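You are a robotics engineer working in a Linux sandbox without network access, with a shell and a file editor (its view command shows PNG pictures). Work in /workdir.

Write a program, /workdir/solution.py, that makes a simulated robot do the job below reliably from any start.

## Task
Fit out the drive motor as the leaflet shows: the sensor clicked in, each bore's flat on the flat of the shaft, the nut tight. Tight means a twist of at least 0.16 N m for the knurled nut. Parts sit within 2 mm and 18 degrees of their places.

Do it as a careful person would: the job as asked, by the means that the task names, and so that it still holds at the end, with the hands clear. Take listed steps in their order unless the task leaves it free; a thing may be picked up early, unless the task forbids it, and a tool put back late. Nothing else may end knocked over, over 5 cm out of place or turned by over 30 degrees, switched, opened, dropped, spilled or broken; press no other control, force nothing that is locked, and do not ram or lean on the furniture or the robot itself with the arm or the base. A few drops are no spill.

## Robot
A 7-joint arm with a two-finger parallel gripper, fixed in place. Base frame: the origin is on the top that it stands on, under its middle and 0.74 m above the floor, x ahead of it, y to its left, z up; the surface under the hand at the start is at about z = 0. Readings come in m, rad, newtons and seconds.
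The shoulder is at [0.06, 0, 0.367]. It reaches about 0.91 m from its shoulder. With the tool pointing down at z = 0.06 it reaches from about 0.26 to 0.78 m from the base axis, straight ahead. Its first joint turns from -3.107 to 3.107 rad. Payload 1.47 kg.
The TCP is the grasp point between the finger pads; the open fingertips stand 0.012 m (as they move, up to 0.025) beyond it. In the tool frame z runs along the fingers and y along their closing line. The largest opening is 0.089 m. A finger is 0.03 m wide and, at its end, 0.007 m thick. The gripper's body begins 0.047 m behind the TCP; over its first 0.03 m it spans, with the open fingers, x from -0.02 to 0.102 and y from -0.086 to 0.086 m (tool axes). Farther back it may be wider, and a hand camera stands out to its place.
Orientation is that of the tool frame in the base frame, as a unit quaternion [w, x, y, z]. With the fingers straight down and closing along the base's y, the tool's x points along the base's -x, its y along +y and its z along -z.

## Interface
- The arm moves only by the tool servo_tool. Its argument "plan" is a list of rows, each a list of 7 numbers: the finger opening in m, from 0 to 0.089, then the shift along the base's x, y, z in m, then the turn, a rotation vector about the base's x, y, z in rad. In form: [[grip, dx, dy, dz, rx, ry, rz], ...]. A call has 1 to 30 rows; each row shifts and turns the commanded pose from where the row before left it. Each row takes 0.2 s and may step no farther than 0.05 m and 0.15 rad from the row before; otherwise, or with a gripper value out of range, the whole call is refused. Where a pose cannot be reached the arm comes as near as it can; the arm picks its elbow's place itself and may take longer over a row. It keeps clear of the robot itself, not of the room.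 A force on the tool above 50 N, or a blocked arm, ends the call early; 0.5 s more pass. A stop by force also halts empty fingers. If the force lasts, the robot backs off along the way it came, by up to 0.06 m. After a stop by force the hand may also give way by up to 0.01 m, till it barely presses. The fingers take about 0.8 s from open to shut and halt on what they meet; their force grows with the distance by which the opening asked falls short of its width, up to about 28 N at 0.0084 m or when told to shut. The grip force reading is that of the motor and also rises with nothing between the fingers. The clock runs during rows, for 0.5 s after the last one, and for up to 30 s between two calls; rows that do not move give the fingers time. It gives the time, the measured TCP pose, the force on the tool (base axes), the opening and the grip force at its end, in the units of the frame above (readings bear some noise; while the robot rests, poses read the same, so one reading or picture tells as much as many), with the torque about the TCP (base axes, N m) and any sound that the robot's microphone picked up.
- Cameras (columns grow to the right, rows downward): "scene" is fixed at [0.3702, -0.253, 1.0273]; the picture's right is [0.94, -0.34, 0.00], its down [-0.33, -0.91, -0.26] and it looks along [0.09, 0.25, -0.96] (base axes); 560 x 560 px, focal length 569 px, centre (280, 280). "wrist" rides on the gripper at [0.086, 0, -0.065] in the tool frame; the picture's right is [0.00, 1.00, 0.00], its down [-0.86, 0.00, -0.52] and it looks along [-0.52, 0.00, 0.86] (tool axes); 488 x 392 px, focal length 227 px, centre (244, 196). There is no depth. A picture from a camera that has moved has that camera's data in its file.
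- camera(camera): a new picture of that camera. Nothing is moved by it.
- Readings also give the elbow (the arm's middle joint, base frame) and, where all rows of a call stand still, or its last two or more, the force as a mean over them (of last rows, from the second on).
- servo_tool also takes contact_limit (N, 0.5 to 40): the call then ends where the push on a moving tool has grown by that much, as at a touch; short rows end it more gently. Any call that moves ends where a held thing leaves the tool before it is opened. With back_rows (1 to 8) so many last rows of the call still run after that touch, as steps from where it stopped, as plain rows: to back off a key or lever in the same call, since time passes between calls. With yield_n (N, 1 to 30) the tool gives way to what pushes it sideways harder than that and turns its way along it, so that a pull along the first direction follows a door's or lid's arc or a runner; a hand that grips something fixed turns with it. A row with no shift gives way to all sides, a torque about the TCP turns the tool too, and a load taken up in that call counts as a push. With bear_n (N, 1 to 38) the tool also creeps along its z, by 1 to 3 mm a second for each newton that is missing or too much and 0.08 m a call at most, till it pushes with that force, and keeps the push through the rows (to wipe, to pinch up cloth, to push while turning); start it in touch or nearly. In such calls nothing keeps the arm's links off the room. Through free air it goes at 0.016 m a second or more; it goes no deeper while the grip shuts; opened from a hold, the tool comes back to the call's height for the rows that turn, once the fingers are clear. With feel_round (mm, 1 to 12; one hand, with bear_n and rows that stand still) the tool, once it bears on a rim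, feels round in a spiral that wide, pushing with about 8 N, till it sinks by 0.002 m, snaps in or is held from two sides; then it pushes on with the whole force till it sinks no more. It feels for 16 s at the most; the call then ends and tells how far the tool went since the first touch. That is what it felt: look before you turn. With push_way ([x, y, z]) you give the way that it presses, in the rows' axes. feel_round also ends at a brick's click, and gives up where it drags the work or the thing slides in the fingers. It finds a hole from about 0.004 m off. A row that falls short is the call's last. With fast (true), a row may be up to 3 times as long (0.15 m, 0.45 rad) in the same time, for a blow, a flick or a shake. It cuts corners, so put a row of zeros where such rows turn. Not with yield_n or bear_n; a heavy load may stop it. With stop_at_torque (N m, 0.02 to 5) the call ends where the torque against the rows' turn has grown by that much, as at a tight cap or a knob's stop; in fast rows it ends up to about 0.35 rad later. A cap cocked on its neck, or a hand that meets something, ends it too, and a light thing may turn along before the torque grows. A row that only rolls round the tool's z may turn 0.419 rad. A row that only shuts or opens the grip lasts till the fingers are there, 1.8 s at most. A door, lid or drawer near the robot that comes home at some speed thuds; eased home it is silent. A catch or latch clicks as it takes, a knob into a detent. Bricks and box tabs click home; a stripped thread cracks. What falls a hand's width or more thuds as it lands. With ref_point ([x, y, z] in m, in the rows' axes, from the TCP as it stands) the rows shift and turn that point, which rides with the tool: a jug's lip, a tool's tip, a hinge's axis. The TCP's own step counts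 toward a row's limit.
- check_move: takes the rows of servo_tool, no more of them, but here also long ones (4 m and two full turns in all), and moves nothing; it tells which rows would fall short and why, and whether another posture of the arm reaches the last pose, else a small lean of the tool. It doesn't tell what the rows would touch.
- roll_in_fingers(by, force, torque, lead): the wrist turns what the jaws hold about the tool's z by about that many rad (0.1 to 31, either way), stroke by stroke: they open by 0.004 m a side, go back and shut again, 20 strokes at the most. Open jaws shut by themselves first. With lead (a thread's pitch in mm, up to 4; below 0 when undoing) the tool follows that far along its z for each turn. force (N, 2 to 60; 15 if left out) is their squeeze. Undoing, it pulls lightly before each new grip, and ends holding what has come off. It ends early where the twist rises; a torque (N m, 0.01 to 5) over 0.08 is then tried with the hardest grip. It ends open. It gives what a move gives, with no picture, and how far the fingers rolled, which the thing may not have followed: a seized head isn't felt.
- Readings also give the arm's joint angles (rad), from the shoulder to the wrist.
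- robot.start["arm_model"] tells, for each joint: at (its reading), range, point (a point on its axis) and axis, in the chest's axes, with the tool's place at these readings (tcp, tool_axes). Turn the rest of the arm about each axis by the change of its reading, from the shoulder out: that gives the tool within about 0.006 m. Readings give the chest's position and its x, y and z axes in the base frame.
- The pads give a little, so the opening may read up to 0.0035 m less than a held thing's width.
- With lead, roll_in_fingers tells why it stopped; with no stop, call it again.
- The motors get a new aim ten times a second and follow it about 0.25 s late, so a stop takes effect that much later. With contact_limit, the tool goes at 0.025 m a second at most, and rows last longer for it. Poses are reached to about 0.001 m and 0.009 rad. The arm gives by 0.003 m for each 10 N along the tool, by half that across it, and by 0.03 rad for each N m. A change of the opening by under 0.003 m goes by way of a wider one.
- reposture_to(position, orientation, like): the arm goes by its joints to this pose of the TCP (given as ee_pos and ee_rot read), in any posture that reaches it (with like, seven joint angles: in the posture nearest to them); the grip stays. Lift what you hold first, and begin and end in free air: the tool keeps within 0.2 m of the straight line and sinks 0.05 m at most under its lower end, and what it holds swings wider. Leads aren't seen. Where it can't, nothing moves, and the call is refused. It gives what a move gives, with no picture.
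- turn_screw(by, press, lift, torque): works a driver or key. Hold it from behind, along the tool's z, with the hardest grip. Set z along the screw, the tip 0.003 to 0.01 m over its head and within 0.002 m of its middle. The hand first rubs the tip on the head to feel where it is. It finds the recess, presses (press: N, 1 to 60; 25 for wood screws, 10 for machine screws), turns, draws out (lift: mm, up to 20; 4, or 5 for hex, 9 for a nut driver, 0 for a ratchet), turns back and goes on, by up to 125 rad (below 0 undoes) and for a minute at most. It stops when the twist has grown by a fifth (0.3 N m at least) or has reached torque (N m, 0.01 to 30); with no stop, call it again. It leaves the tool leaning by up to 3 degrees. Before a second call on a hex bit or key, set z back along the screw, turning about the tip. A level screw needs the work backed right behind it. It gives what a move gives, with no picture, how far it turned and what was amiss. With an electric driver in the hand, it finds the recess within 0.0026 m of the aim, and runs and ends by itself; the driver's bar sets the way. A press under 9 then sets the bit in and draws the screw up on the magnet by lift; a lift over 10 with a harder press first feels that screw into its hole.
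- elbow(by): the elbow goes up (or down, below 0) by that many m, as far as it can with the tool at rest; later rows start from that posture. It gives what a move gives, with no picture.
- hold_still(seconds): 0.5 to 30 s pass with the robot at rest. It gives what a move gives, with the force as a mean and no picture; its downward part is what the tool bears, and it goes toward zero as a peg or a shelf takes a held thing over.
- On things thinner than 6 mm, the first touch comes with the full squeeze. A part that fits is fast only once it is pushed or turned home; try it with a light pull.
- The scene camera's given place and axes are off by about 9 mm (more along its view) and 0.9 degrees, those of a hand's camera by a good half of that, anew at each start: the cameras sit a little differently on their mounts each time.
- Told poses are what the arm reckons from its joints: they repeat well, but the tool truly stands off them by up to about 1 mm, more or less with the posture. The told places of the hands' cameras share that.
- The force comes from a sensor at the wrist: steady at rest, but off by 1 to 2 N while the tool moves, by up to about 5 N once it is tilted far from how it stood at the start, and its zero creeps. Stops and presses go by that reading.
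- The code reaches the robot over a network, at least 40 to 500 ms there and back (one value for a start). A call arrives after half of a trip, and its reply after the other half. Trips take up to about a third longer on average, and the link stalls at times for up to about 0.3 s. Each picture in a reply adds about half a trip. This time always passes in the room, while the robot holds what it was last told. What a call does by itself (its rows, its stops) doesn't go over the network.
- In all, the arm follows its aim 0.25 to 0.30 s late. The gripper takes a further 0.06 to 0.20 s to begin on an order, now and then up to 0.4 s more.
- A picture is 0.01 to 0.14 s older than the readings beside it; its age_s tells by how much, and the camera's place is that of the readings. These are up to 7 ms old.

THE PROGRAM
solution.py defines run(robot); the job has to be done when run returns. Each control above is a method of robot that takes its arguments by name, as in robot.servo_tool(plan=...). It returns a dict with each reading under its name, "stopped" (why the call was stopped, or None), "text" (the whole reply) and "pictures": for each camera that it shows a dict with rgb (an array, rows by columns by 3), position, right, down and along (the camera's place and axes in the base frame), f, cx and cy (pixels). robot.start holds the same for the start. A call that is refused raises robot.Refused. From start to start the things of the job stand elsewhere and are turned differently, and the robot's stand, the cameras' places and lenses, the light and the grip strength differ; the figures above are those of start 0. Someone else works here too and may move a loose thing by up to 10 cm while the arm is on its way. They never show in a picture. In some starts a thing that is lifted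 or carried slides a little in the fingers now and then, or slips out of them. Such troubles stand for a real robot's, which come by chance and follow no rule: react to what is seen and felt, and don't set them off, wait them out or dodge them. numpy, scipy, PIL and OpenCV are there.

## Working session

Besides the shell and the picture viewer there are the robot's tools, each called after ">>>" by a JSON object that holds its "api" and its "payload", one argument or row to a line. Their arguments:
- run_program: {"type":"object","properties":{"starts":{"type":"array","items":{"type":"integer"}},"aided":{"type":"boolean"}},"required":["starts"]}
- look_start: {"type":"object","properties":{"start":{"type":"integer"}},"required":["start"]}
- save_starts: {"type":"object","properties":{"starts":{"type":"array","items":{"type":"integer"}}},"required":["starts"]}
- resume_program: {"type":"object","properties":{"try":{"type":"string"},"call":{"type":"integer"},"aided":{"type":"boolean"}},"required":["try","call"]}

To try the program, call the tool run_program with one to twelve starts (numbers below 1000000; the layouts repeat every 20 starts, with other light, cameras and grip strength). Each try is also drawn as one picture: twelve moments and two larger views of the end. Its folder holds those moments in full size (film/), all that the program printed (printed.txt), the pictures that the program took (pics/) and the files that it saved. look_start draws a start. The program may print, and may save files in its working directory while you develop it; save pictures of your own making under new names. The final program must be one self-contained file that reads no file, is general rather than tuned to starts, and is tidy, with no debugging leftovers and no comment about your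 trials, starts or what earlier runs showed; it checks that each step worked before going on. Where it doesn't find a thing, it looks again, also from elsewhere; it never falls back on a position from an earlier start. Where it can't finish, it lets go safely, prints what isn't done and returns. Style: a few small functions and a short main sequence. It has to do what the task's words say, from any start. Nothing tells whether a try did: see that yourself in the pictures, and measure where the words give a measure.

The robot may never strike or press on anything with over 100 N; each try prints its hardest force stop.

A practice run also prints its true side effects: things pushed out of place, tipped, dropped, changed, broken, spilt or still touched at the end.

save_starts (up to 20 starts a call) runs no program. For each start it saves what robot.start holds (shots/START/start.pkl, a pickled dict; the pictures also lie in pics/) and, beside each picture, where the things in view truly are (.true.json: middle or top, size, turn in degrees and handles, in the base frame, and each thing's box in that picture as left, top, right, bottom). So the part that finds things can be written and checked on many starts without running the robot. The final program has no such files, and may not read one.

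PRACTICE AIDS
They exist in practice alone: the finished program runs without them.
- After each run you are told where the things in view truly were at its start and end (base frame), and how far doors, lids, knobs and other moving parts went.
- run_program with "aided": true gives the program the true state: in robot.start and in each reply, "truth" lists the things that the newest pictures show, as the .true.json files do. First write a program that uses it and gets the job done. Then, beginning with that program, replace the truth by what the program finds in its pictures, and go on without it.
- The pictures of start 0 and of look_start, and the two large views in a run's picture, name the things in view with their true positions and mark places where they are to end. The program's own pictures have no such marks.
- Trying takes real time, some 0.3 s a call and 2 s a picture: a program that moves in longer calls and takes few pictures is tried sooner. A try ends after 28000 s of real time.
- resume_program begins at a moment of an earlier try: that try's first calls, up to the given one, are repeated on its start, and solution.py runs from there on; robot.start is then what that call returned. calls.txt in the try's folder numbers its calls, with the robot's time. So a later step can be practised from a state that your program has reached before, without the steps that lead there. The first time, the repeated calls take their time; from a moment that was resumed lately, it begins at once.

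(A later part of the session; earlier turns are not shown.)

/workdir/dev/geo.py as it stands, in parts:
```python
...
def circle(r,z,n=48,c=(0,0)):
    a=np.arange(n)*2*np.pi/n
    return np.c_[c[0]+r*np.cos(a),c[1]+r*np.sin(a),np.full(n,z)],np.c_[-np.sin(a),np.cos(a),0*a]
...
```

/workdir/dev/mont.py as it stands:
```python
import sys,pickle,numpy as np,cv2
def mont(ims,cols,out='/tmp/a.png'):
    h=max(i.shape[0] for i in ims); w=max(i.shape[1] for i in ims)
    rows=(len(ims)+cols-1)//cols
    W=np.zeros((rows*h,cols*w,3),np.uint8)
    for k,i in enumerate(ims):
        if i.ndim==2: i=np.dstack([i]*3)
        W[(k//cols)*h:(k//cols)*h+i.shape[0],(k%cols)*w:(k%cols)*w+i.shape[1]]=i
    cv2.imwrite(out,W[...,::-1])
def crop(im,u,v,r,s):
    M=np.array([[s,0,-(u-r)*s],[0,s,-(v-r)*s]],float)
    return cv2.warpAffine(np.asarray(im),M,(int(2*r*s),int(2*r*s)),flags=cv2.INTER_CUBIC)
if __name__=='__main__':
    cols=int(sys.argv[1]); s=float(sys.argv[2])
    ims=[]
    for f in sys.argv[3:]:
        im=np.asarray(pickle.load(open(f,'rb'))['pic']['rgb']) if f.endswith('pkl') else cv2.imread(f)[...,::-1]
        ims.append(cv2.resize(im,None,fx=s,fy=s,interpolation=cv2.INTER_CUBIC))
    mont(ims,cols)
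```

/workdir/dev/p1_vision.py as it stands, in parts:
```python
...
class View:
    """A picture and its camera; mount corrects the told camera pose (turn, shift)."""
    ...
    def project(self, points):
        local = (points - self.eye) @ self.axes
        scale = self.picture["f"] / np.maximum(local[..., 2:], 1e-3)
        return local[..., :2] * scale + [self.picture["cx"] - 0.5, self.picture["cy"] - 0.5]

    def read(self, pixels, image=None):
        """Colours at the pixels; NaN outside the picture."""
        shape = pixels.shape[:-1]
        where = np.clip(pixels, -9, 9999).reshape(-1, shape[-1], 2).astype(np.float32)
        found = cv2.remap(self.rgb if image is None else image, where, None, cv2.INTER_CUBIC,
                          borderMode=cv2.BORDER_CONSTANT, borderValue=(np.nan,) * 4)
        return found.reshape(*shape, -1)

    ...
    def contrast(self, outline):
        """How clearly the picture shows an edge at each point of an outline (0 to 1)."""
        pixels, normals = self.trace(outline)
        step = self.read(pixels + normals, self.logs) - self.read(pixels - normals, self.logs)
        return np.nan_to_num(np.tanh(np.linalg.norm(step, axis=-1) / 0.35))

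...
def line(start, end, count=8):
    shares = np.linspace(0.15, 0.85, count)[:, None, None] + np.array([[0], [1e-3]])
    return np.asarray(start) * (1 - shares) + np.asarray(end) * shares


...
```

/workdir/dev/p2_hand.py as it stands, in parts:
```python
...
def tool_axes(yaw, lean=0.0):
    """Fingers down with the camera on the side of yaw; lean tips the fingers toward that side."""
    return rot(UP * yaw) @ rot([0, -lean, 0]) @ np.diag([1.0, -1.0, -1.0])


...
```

>>> {"api": "run_program", "payload": {
  "starts": [35,36,37,38,39],
  "aided": true
}}

```text
start 35: the program ran to its end; ended at 40 s after 28 calls; force stops 0; side effects: none; picture: runs/013_start35/film.png
truly, at the start (base frame, m): shaft spacer middle [0.365, 0.154, 0.005], turned -141.0 degrees; magnet disc middle [0.494, -0.357, 0.007], turned 146.0 degrees; cooling fan middle [0.684, -0.177, 0.01], turned -114.0 degrees; iron flywheel middle [0.3, -0.189, 0.012], turned -1.0 degrees; belt pulley middle [0.315, 0.008, 0.01], turned 169.0 degrees; thrust washer middle [0.544, -0.29, 0.014], turned -45.0 degrees; speed sensor middle [0.436, 0.069, 0.012], turned -110.0 degrees; knurled nut middle [0.505, 0.001, 0.007], turned 118.0 degrees; motor leaflet middle [0.656, 0.143, 0.133], turned -44.0 degrees
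truly, at the end (base frame, m): shaft spacer middle [0.365, 0.154, 0.005], turned -141.0 degrees; magnet disc middle [0.494, -0.357, 0.007], turned 146.0 degrees; cooling fan middle [0.684, -0.177, 0.01], turned -114.0 degrees; iron flywheel middle [0.3, -0.189, 0.012], turned -1.0 degrees; belt pulley middle [0.315, 0.008, 0.01], turned 169.0 degrees; thrust washer middle [0.544, -0.29, 0.014], turned -45.0 degrees; speed sensor middle [0.436, 0.069, 0.012], turned -110.0 degrees; knurled nut middle [0.505, 0.001, 0.007], turned 118.0 degrees; motor leaflet middle [0.656, 0.143, 0.133], turned -44.0 degrees
-3.1395926542564596 -0.0
spot [ 0.432 -0.104  0.   ] 0.6633540987968445
spot2 [ 0.42  -0.092  0.   ] 0.4950646162033081
motor [ 0.4232 -0.099  -0.      5.4977] [-0.0015  0.008   0.0023  0.0013 -0.0059 -0.004 ] 0.8508196721311475
clock: 39.7
ee_pos: [0.4901, -0.1708, 0.3608]
ee_rot: [0.0, 0.392, 0.92, -0.002]
contact_force: [0.2, -0.3, -0.1]
ft_torque: [0.04, 0.03, 0.01]
grip_width: 0.0888
finger_force: 0.0
joint angles: [0.557, -0.07, -0.909, 1.991, -0.065, 1.194, -2.663]
elbow: [0.0921, -0.0289, 0.6622]
joints allow a turn about the tool's z of: [5.585, -0.349]
chest position: [0.0001, 0.0002, 0.3669]
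chest axes: [[1.0, 0.0, 0.0], [0.0, 1.0, 0.0], [0.0, 0.0, 1.0]]

start 36: the program ran to its end; ended at 40 s after 28 calls; force stops 0; side effects: none; picture: runs/013_start36/film.png
truly, at the start (base frame, m): shaft spacer middle [0.21, 0.199, 0.005], turned -166.0 degrees; magnet disc middle [0.462, -0.175, 0.007], turned -39.0 degrees; cooling fan middle [0.556, 0.021, 0.01], turned 170.0 degrees; iron flywheel middle [0.336, 0.168, 0.012], turned 89.0 degrees; belt pulley middle [0.48, 0.133, 0.01], turned 2.0 degrees; thrust washer middle [0.544, -0.219, 0.014], turned -45.0 degrees; speed sensor middle [0.436, -0.315, 0.012], turned 32.0 degrees; knurled nut middle [0.312, 0.022, 0.007], turned 57.0 degrees; motor leaflet middle [0.644, 0.185, 0.133], turned -46.0 degrees
truly, at the end (base frame, m): magnet disc middle [0.462, -0.175, 0.007], turned -39.0 degrees; cooling fan middle [0.556, 0.021, 0.01], turned 170.0 degrees; belt pulley middle [0.48, 0.133, 0.01], turned 2.0 degrees; thrust washer middle [0.544, -0.219, 0.014], turned -45.0 degrees; speed sensor middle [0.436, -0.315, 0.012], turned 32.0 degrees; motor leaflet middle [0.644, 0.185, 0.133], turned -46.0 degrees
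3.141592653589793 0.0
spot [ 0.424 -0.028  0.   ] 0.6004065871238708
spot2 [ 0.42  -0.028  0.   ] 0.6180486083030701
motor [ 0.4251 -0.0289  0.      5.4964] [-0.0003  0.0024 -0.0015 -0.     -0.0004 -0.0026] 0.8760330578512396
clock: 39.2
ee_pos: [0.5084, -0.0862, 0.3604]
ee_rot: [0.001, 0.305, 0.952, -0.002]
contact_force: [0.2, -0.2, 0.1]
ft_torque: [0.01, 0.04, 0.0]
grip_width: 0.0889
finger_force: 0.0
joint angles: [0.85, -0.12, -0.993, 2.016, -0.115, 1.194, -2.62]
elbow: [0.0881, -0.0341, 0.6609]
joints allow a turn about the tool's z of: [5.585, -1.047]
chest position: [0.0, 0.0, 0.3669]
chest axes: [[1.0, 0.0, 0.0], [0.0, 1.0, 0.0], [0.0, 0.0, 1.0]]

start 37: the program ran to its end; ended at 43 s after 28 calls; force stops 0; side effects: none; picture: runs/013_start37/film.png
truly, at the start (base frame, m): shaft spacer middle [0.293, -0.194, 0.005], turned 60.0 degrees; magnet disc middle [0.492, -0.314, 0.007], turned 0.0 degrees; cooling fan middle [0.598, -0.43, 0.01], turned 56.0 degrees; iron flywheel middle [0.398, 0.026, 0.012], turned 42.0 degrees; belt pulley middle [0.406, -0.363, 0.01], turned -130.0 degrees; thrust washer middle [0.544, -0.361, 0.014], turned -45.0 degrees; speed sensor middle [0.635, -0.291, 0.012], turned -168.0 degrees; knurled nut middle [0.322, -0.128, 0.007], turned 119.0 degrees; motor leaflet middle [0.662, 0.019, 0.133], turned -48.0 degrees
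truly, at the end (base frame, m): shaft spacer middle [0.293, -0.194, 0.005], turned 60.0 degrees; magnet disc middle [0.492, -0.314, 0.007], turned 0.0 degrees; cooling fan middle [0.598, -0.43, 0.01], turned 56.0 degrees; iron flywheel middle [0.398, 0.026, 0.012], turned 42.0 degrees; belt pulley middle [0.406, -0.363, 0.01], turned -130.0 degrees; thrust washer middle [0.544, -0.361, 0.014], turned -45.0 degrees; speed sensor middle [0.635, -0.291, 0.012], turned -168.0 degrees; knurled nut middle [0.322, -0.128, 0.007], turned 119.0 degrees; motor leaflet middle [0.662, 0.019, 0.133], turned -48.0 degrees
-3.1395926542564596 -0.0
spot [ 0.428 -0.168  0.   ] 0.5985745787620544
spot2 [ 0.416 -0.168  0.   ] 0.5784732103347778
motor [ 0.4255 -0.1687  0.      5.4965] [ 0.0013 -0.0009 -0.0012 -0.0015 -0.0036 -0.0005] 0.8292282430213465
clock: 42.4
ee_pos: [0.4821, -0.2512, 0.3595]
ee_rot: [-0.002, 0.469, 0.883, 0.0]
contact_force: [-0.2, 0.1, 0.1]
ft_torque: [-0.01, -0.03, 0.0]
grip_width: 0.0889
finger_force: 0.0
joint angles: [0.204, 0.077, -0.766, 1.88, 0.058, 1.21, -2.745]
elbow: [0.1261, -0.0229, 0.656]
joints allow a turn about the tool's z of: [6.283, -0.175]
chest position: [-0.0001, 0.0003, 0.3671]
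chest axes: [[1.0, 0.0, 0.0], [0.0, 1.0, 0.0], [0.0, 0.0, 1.0]]

start 38: the program ran to its end; ended at 37 s after 28 calls; force stops 0; side effects: none; picture: runs/013_start38/film.png
truly, at the start (base frame, m): shaft spacer middle [0.604, -0.154, 0.005], turned -85.0 degrees; magnet disc middle [0.548, 0.01, 0.007], turned 82.0 degrees; cooling fan middle [0.73, -0.173, 0.01], turned 122.0 degrees; iron flywheel middle [0.251, 0.073, 0.012], turned 29.0 degrees; belt pulley middle [0.309, 0.19, 0.01], turned 9.0 degrees; thrust washer middle [0.544, -0.29, 0.014], turned -45.0 degrees; speed sensor middle [0.375, 0.004, 0.012], turned 170.0 degrees; knurled nut middle [0.292, -0.019, 0.007], turned 150.0 degrees
truly, at the end (base frame, m): shaft spacer middle [0.604, -0.154, 0.005], turned -85.0 degrees; magnet disc middle [0.548, 0.01, 0.007], turned 82.0 degrees; cooling fan middle [0.73, -0.173, 0.01], turned 122.0 degrees; belt pulley middle [0.309, 0.19, 0.01], turned 9.0 degrees; thrust washer middle [0.544, -0.29, 0.014], turned -45.0 degrees
3.141592653589793 -0.0
spot [ 0.424 -0.112  0.   ] 0.7685203552246094
spot2 [ 0.428 -0.1    0.   ] 0.5456066727638245
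motor [ 0.4251 -0.0982 -0.      5.4908] [-0.0072 -0.008  -0.0091  0.0034  0.0026 -0.0025] 0.800978792822186
clock: 37.1
ee_pos: [0.4949, -0.1693, 0.3603]
ee_rot: [-0.001, 0.391, 0.921, 0.001]
contact_force: [0.2, 0.1, 0.1]
ft_torque: [-0.02, 0.03, 0.0]
grip_width: 0.0887
finger_force: 0.0
joint angles: [0.665, -0.056, -1.018, 1.976, -0.047, 1.197, -2.672]
elbow: [0.0959, -0.028, 0.6611]
joints allow a turn about the tool's z of: [5.76, -1.047]
chest position: [-0.0001, 0.0001, 0.3671]
chest axes: [[1.0, 0.0, 0.0], [0.0, 1.0, 0.0], [0.0, 0.0, 1.0]]

start 39: the program ran to its end; ended at 38 s after 28 calls; force stops 0; side effects: none; picture: runs/013_start39/film.png
truly, at the start (base frame, m): shaft spacer middle [0.386, 0.038, 0.005], turned 111.0 degrees; magnet disc middle [0.689, -0.323, 0.007], turned -99.0 degrees; cooling fan middle [0.608, -0.09, 0.01], turned -144.0 degrees; iron flywheel middle [0.26, 0.018, 0.012], turned -55.0 degrees; belt pulley middle [0.317, 0.102, 0.01], turned -158.0 degrees; thrust washer middle [0.58, -0.255, 0.014], turned -45.0 degrees; speed sensor middle [0.58, -0.199, 0.012], turned 62.0 degrees; knurled nut middle [0.329, -0.162, 0.007], turned 70.0 degrees; motor leaflet middle [0.727, 0.077, 0.133], turned -48.0 degrees
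truly, at the end (base frame, m): shaft spacer middle [0.386, 0.038, 0.005], turned 111.0 degrees; magnet disc middle [0.689, -0.323, 0.007], turned -99.0 degrees; cooling fan middle [0.608, -0.09, 0.01], turned -144.0 degrees; iron flywheel middle [0.26, 0.018, 0.012], turned -55.0 degrees; belt pulley middle [0.317, 0.102, 0.01], turned -158.0 degrees; thrust washer middle [0.58, -0.255, 0.014], turned -45.0 degrees; speed sensor middle [0.58, -0.199, 0.012], turned 62.0 degrees; knurled nut middle [0.329, -0.162, 0.007], turned 70.0 degrees; motor leaflet middle [0.727, 0.077, 0.133], turned -48.0 degrees
3.141592653589793 -0.0
spot [ 0.452 -0.064  0.   ] 0.5675567388534546
spot2 [ 0.468 -0.06   0.   ] 0.3893963694572449
motor [ 0.4594 -0.0626  0.      5.5051] [-0.0012  0.006   0.002  -0.0006  0.0054  0.0038] 0.8314238952536824
clock: 38.1
ee_pos: [0.5357, -0.1273, 0.361]
ee_rot: [0.0, 0.34, 0.94, -0.002]
contact_force: [0.0, 0.2, -0.1]
ft_torque: [-0.04, -0.02, 0.0]
grip_width: 0.0888
finger_force: 0.0
joint angles: [0.637, 0.091, -0.93, 1.878, 0.073, 1.21, -2.765]
elbow: [0.1309, -0.0002, 0.6559]
joints allow a turn about the tool's z of: [6.283, -0.175]
chest position: [-0.0001, 0.0001, 0.367]
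chest axes: [[1.0, 0.0, 0.0], [0.0, 1.0, 0.0], [0.0, 0.0, 1.0]]
```

```bash
cd /workdir; ls runs/011_start2; python3 dev/mont.py 3 1.2 runs/011_start2/d_00[89]* runs/011_start2/d_01[0-3]*; cp /tmp/a.png /tmp/b.png;  python3 dev/mont.py 5 0.7 runs/01[123]_start*/d_014*
```

```text
calls.txt
d_001_scene_find_motor.pkl
d_002_wrist_find_motor.pkl
d_003_wrist_find_motor.pkl
d_004_wrist_find_motor.pkl
d_005_wrist_find_motor.pkl
d_006_wrist_find_motor.pkl
d_007_wrist_find_motor.pkl
d_008_wrist_survey.pkl
d_009_wrist_survey.pkl
d_010_wrist_survey.pkl
d_011_wrist_survey.pkl
d_012_wrist_survey.pkl
d_013_wrist_survey.pkl
d_014_scene_survey.pkl
film
film.png
pics
printed.txt
solution.py
```

View /tmp/b.png

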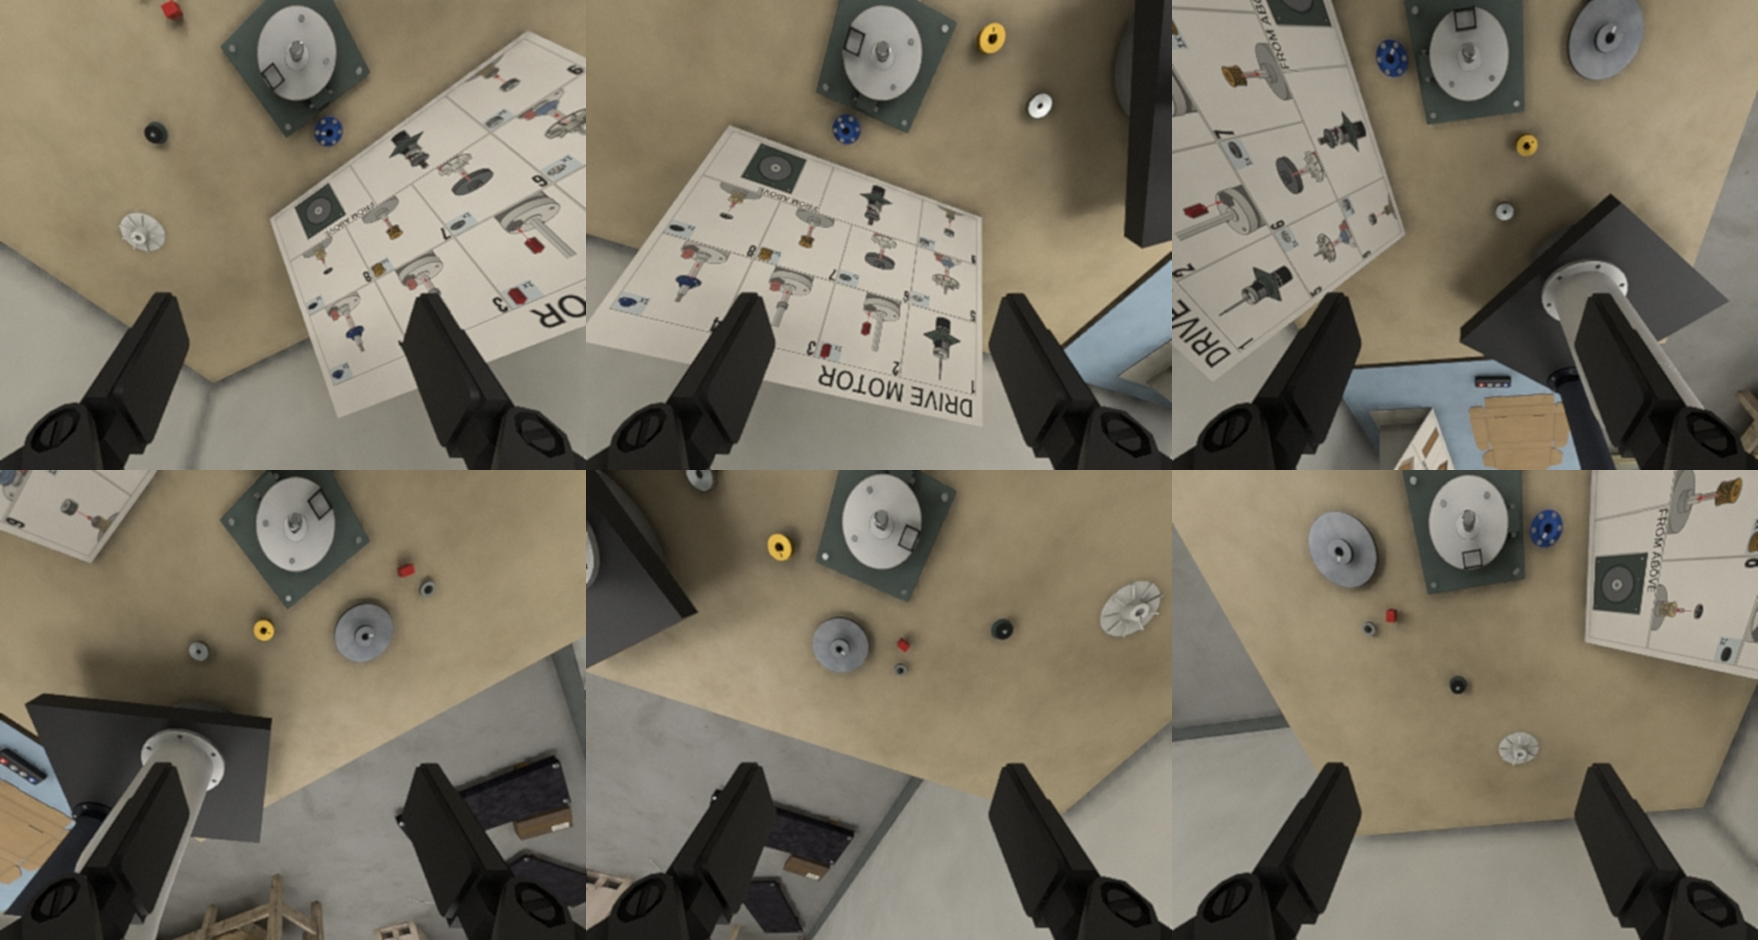

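View /tmp/a.png

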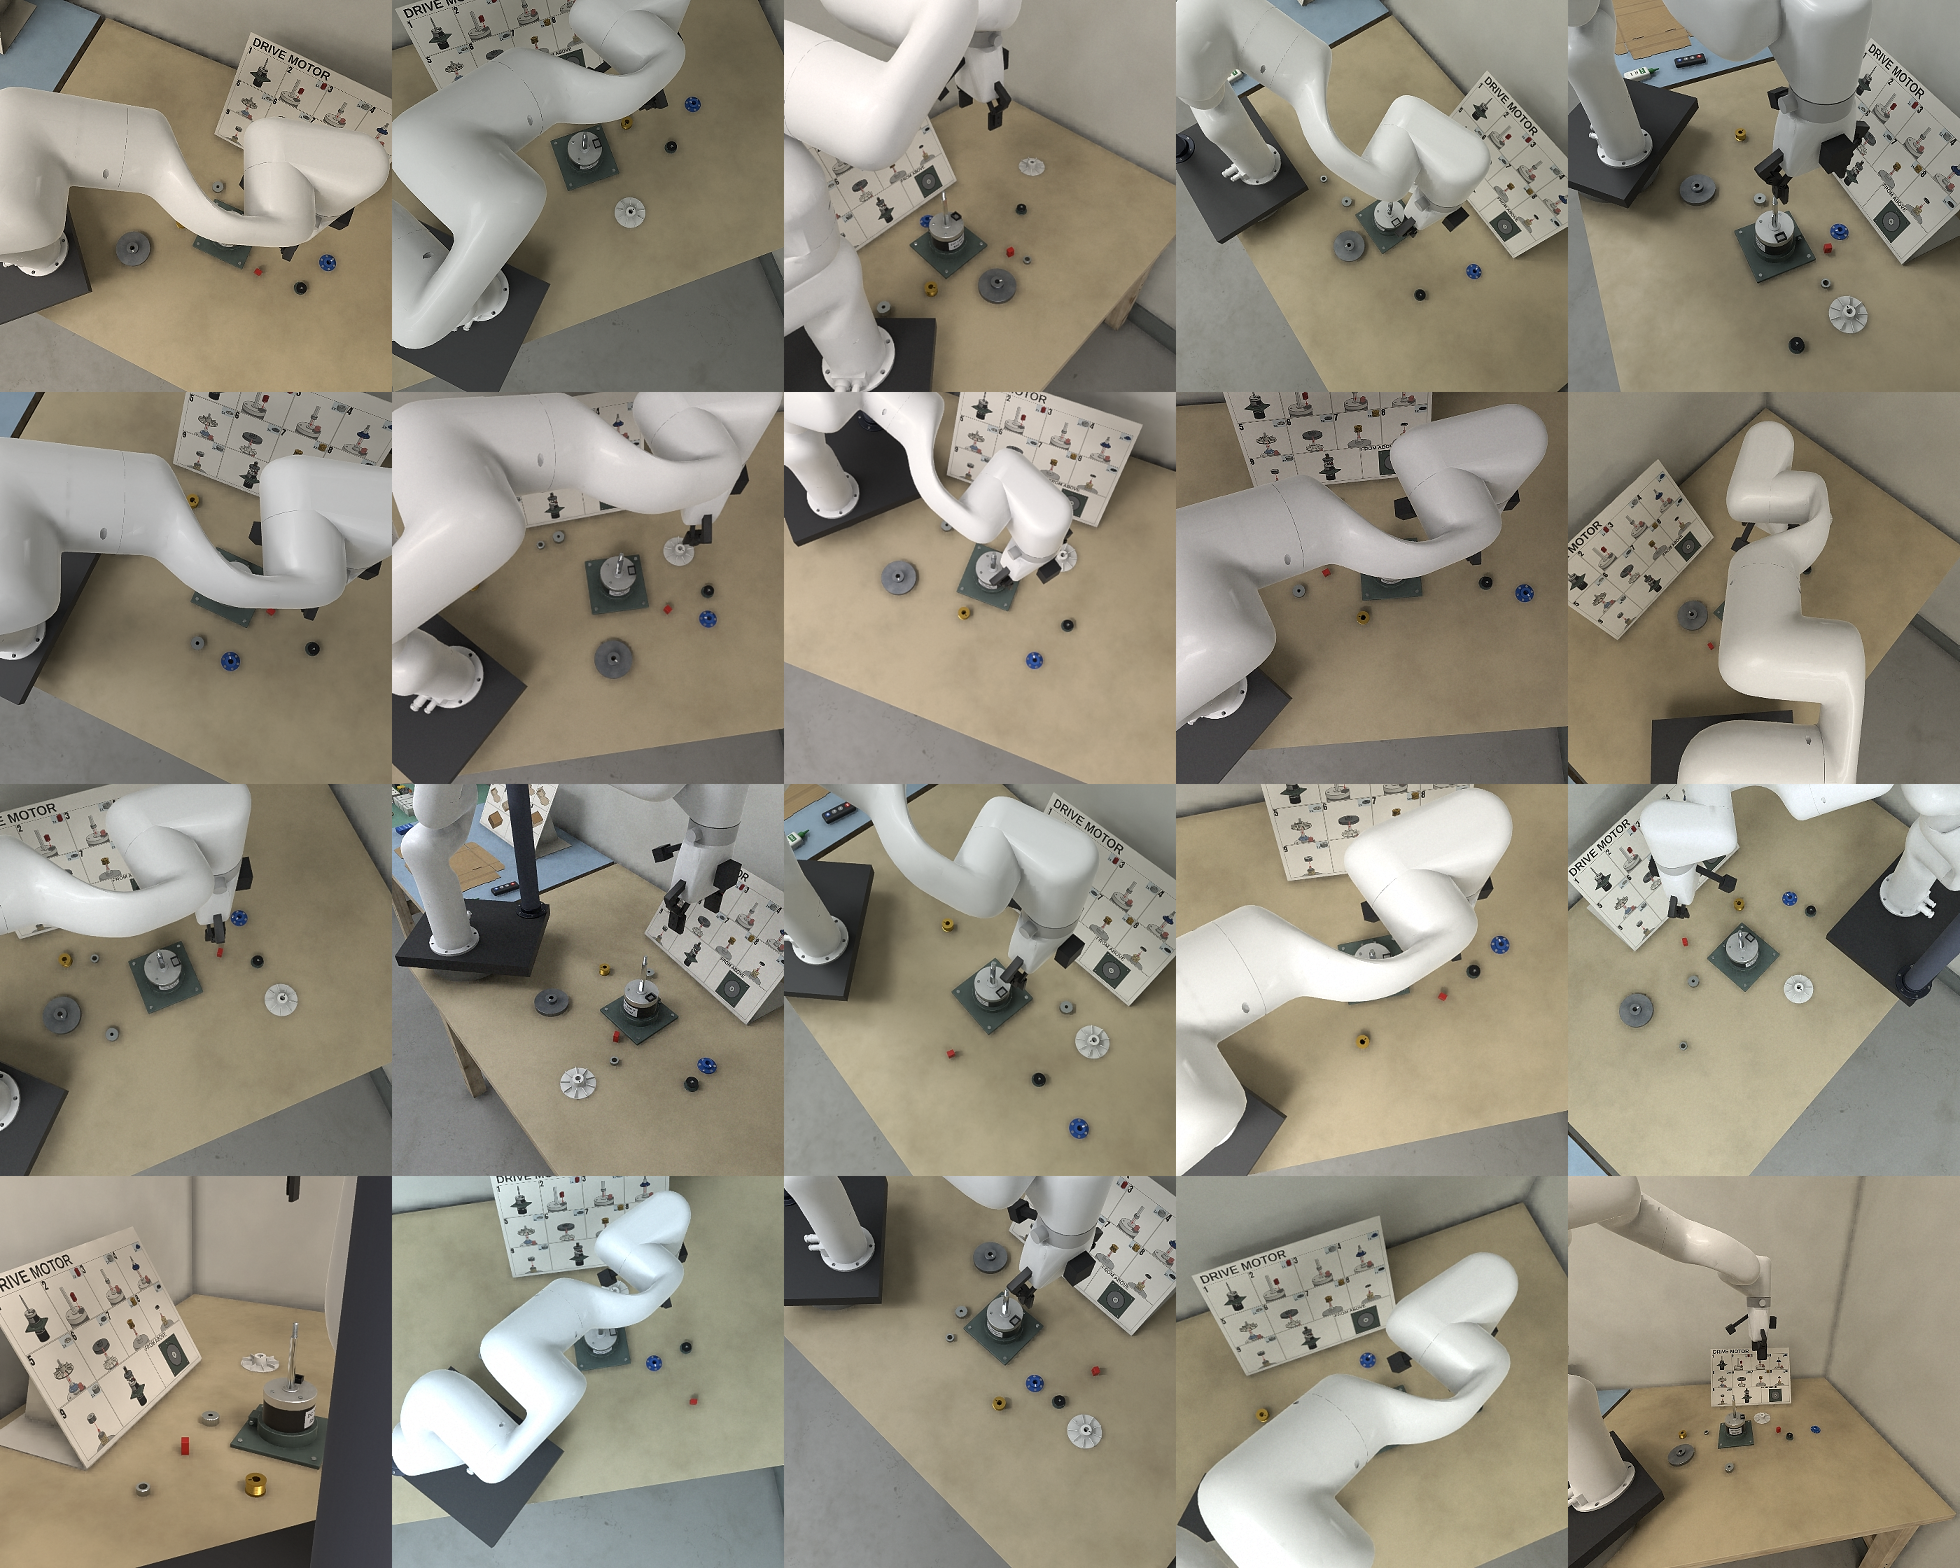

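```bash
cd /workdir; cat > /tmp/g.py <<'E'
import sys,pickle,glob,numpy as np,cv2
sys.path.insert(0,'dev')
from mont import *
exec(open('dev/p1_vision.py').read()); exec(open('dev/p2_hand.py').read())
ims=[]
for s in (24,31,34,39,36,2):
    f=glob.glob(f'runs/01[123]_start{s}/d_014*')[0]; d=pickle.load(open(f,'rb'))
    v=View(d['pic']); R=tool_axes(d['yaw']); p=d['aim']
    c=v.project(p+R@[0,0,-0.09]); dist=np.linalg.norm(v.eye-p); r=0.16*d['pic']['f']/dist; sc=320/r
    im=crop(d['pic']['rgb'],c[0],c[1],r,sc).copy()
    def P(q): return tuple(((v.project(p+R@np.array(q))-c+r)*sc).astype(int))
    for z in (0,-0.047,-0.1,-0.15,-0.2):
        cv2.line(im,P([0,0,z]),P([0.1,0,z]),(255,0,0),1); cv2.line(im,P([0,-0.1,z]),P([0,0.1,z]),(0,255,0),1);cv2.line(im,P([0,0,z]),P([-0.1,0,z]),(0,0,255),1)
    ims.append(im)
mont(ims,3)
E
python3 /tmp/g.py
```

```text
(no output)
```

View /tmp/a.png

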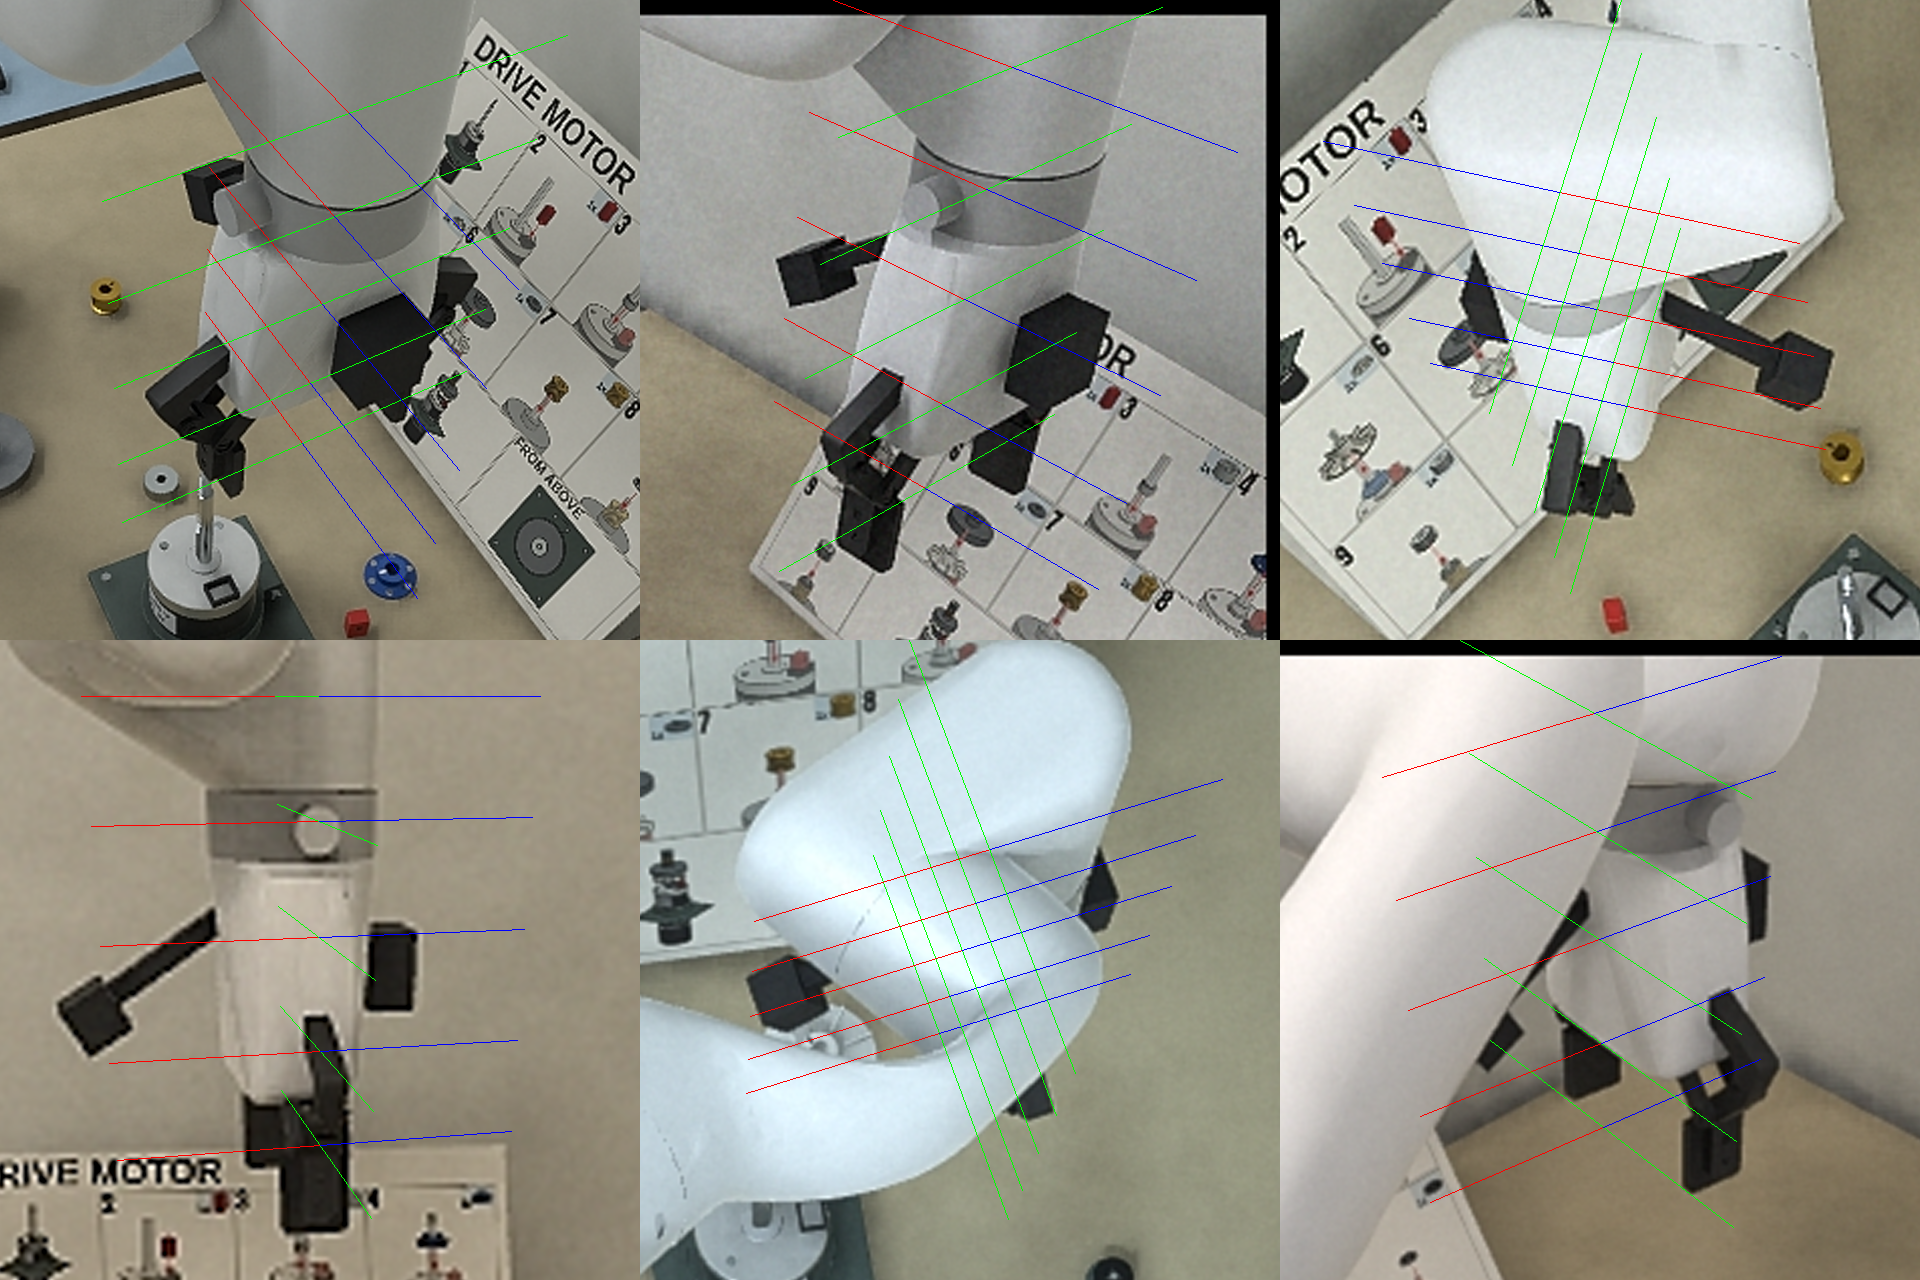

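```bash
cd /workdir; cat > dev/lib.py <<'E'
import sys,pickle,glob,numpy as np,cv2,re,time
sys.path.insert(0,'/workdir/dev')
from mont import *
np.set_printoptions(precision=4, suppress=True, linewidth=200)
SURVEYS=sorted(glob.glob('/workdir/runs/01[123]_start*'))
def load(f): return pickle.load(open(f,'rb'))
def motor_of(run):
    for l in open(run+'/printed.txt'):
        if l.startswith('motor ['):
            a=re.findall(r'\[([^\]]*)\]',l); return np.array(a[0].split(),float),np.array(a[1].split(),float)
def truth_of(run):
    T={}
    for f in sorted(glob.glob(run+'/d_*.pkl')): T.update(load(f)['truth'])
    return T
E
cat > /tmp/g.py <<'E'
exec(open('dev/lib.py').read()); exec(open('dev/p1_vision.py').read()); exec(open('dev/p2_hand.py').read())
ims=[]
for run in SURVEYS:
    best=None
    for f in glob.glob(run+'/d_*survey*'):
        d=load(f)
        if 'wrist' not in f: continue
        v=View(d['pic'],d['mount']); u=v.project(np.array([0.15,0,0.1])); s=np.linalg.norm(u-[244,150])
        if best is None or s<best[0]: best=(s,v)
    v=best[1]; im=cv2.resize(v.rgb.astype(np.uint8),None,fx=1,fy=1)
    for z in (0.07,0.10):
        c=np.array([[0.155,0.13,z],[0.155,-0.13,z],[-0.1,-0.13,z],[-0.1,0.13,z]])
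        cv2.polylines(im,[(v.project(c)*16).astype(np.int32)],True,(255,0,0),1,cv2.LINE_AA,4)
    ims.append(im[:330,44:444])
mont(ims,5)
E
python3 /tmp/g.py
```

```text
(no output)
```

View /tmp/a.png

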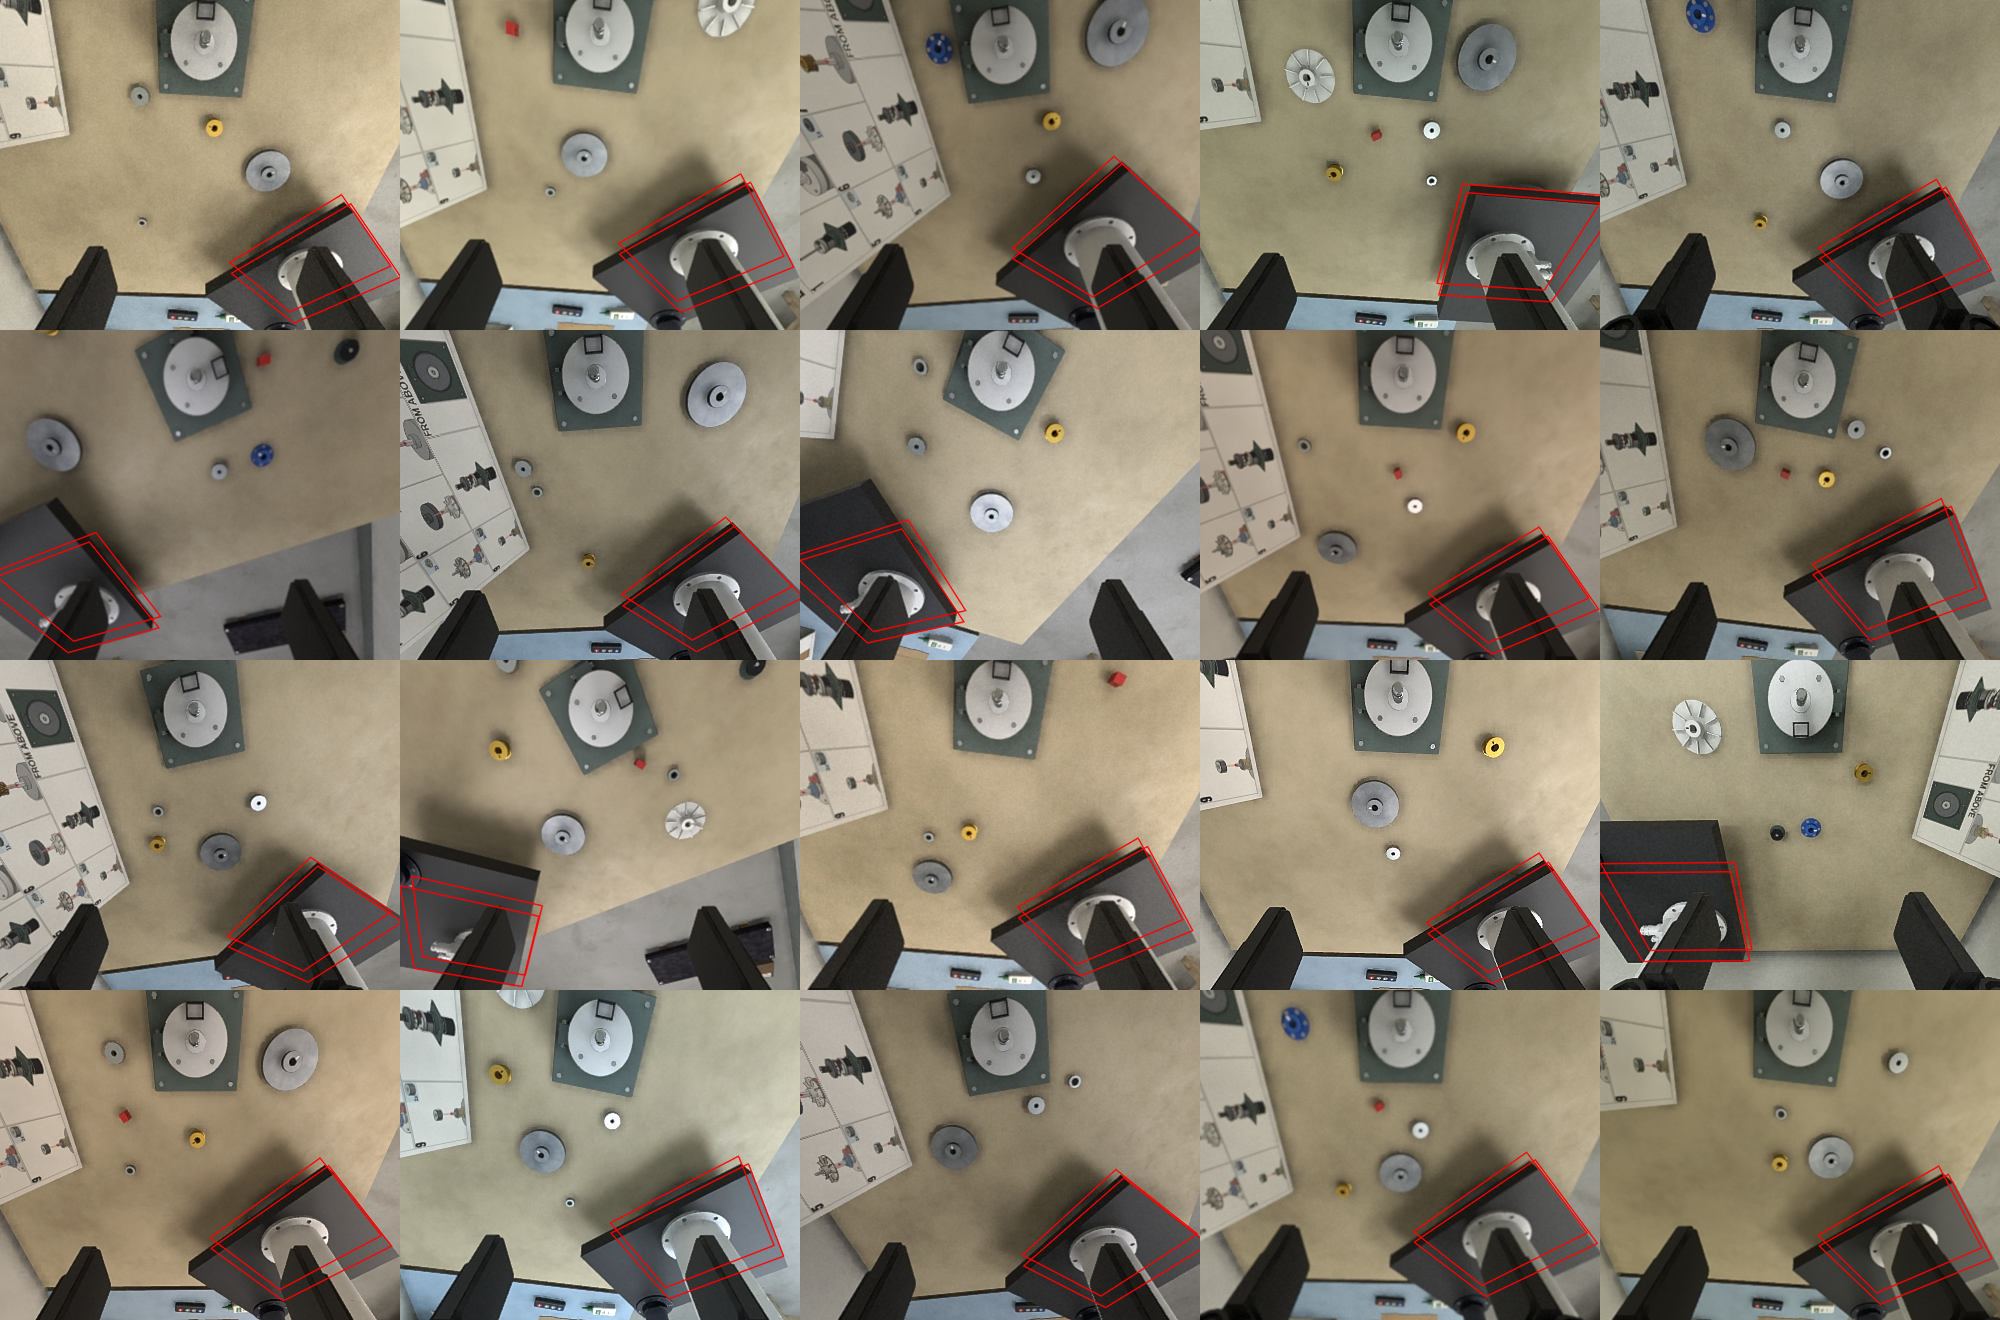

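```bash
cd /workdir; cat > /tmp/g.py <<'E'
exec(open('dev/lib.py').read()); exec(open('dev/p1_vision.py').read()); exec(open('dev/p2_hand.py').read())
V=[]
for run in SURVEYS:
    for f in glob.glob(run+'/d_*wrist_survey*'):
        d=load(f); v=View(d['pic'],d['mount']); u=v.project(np.array([0.15,0.05,0.1]))
        if 40<u[0]<450 and 40<u[1]<260: V.append(v)
print(len(V))
def out(p):
    x0,x1,y0,y1,z0,z1=p
    L=[]
    for z in (z0,z1):
        c=np.array([[x1,y1,z],[x1,y0,z],[x0,y0,z],[x0,y1,z]])
        L+=[line(c[i-1],c[i],12) for i in range(4)]
    return np.vstack(L)
from scipy.optimize import minimize
def sc(p): 
    o=out(p); return -np.mean([v.contrast(o).mean() for v in V])
p=np.array([-0.12,0.15,-0.125,0.22,0.07,0.10])
for it in range(3):
    for i in range(6):
        c=[p+np.eye(6)[i]*d for d in np.arange(-0.04,0.04,0.002)/(it+1)]
        p=min(c,key=sc)
    print(p,sc(p))
ims=[]
for v in V[::3][:12]:
    im=v.rgb.astype(np.uint8).copy()
    for q in v.project(out(p)[:,0]): cv2.circle(im,(int(q[0]),int(q[1])),1,(255,0,0),-1)
    ims.append(im)
mont(ims,4)
E
python3 /tmp/g.py
```

```text
37
[-0.138  0.136 -0.131  0.218  0.102  0.102] -0.65223205
[-0.137  0.137 -0.13   0.216  0.102  0.102] -0.6638623
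[-0.137   0.137  -0.13    0.2167  0.102   0.102 ] -0.66455454
```

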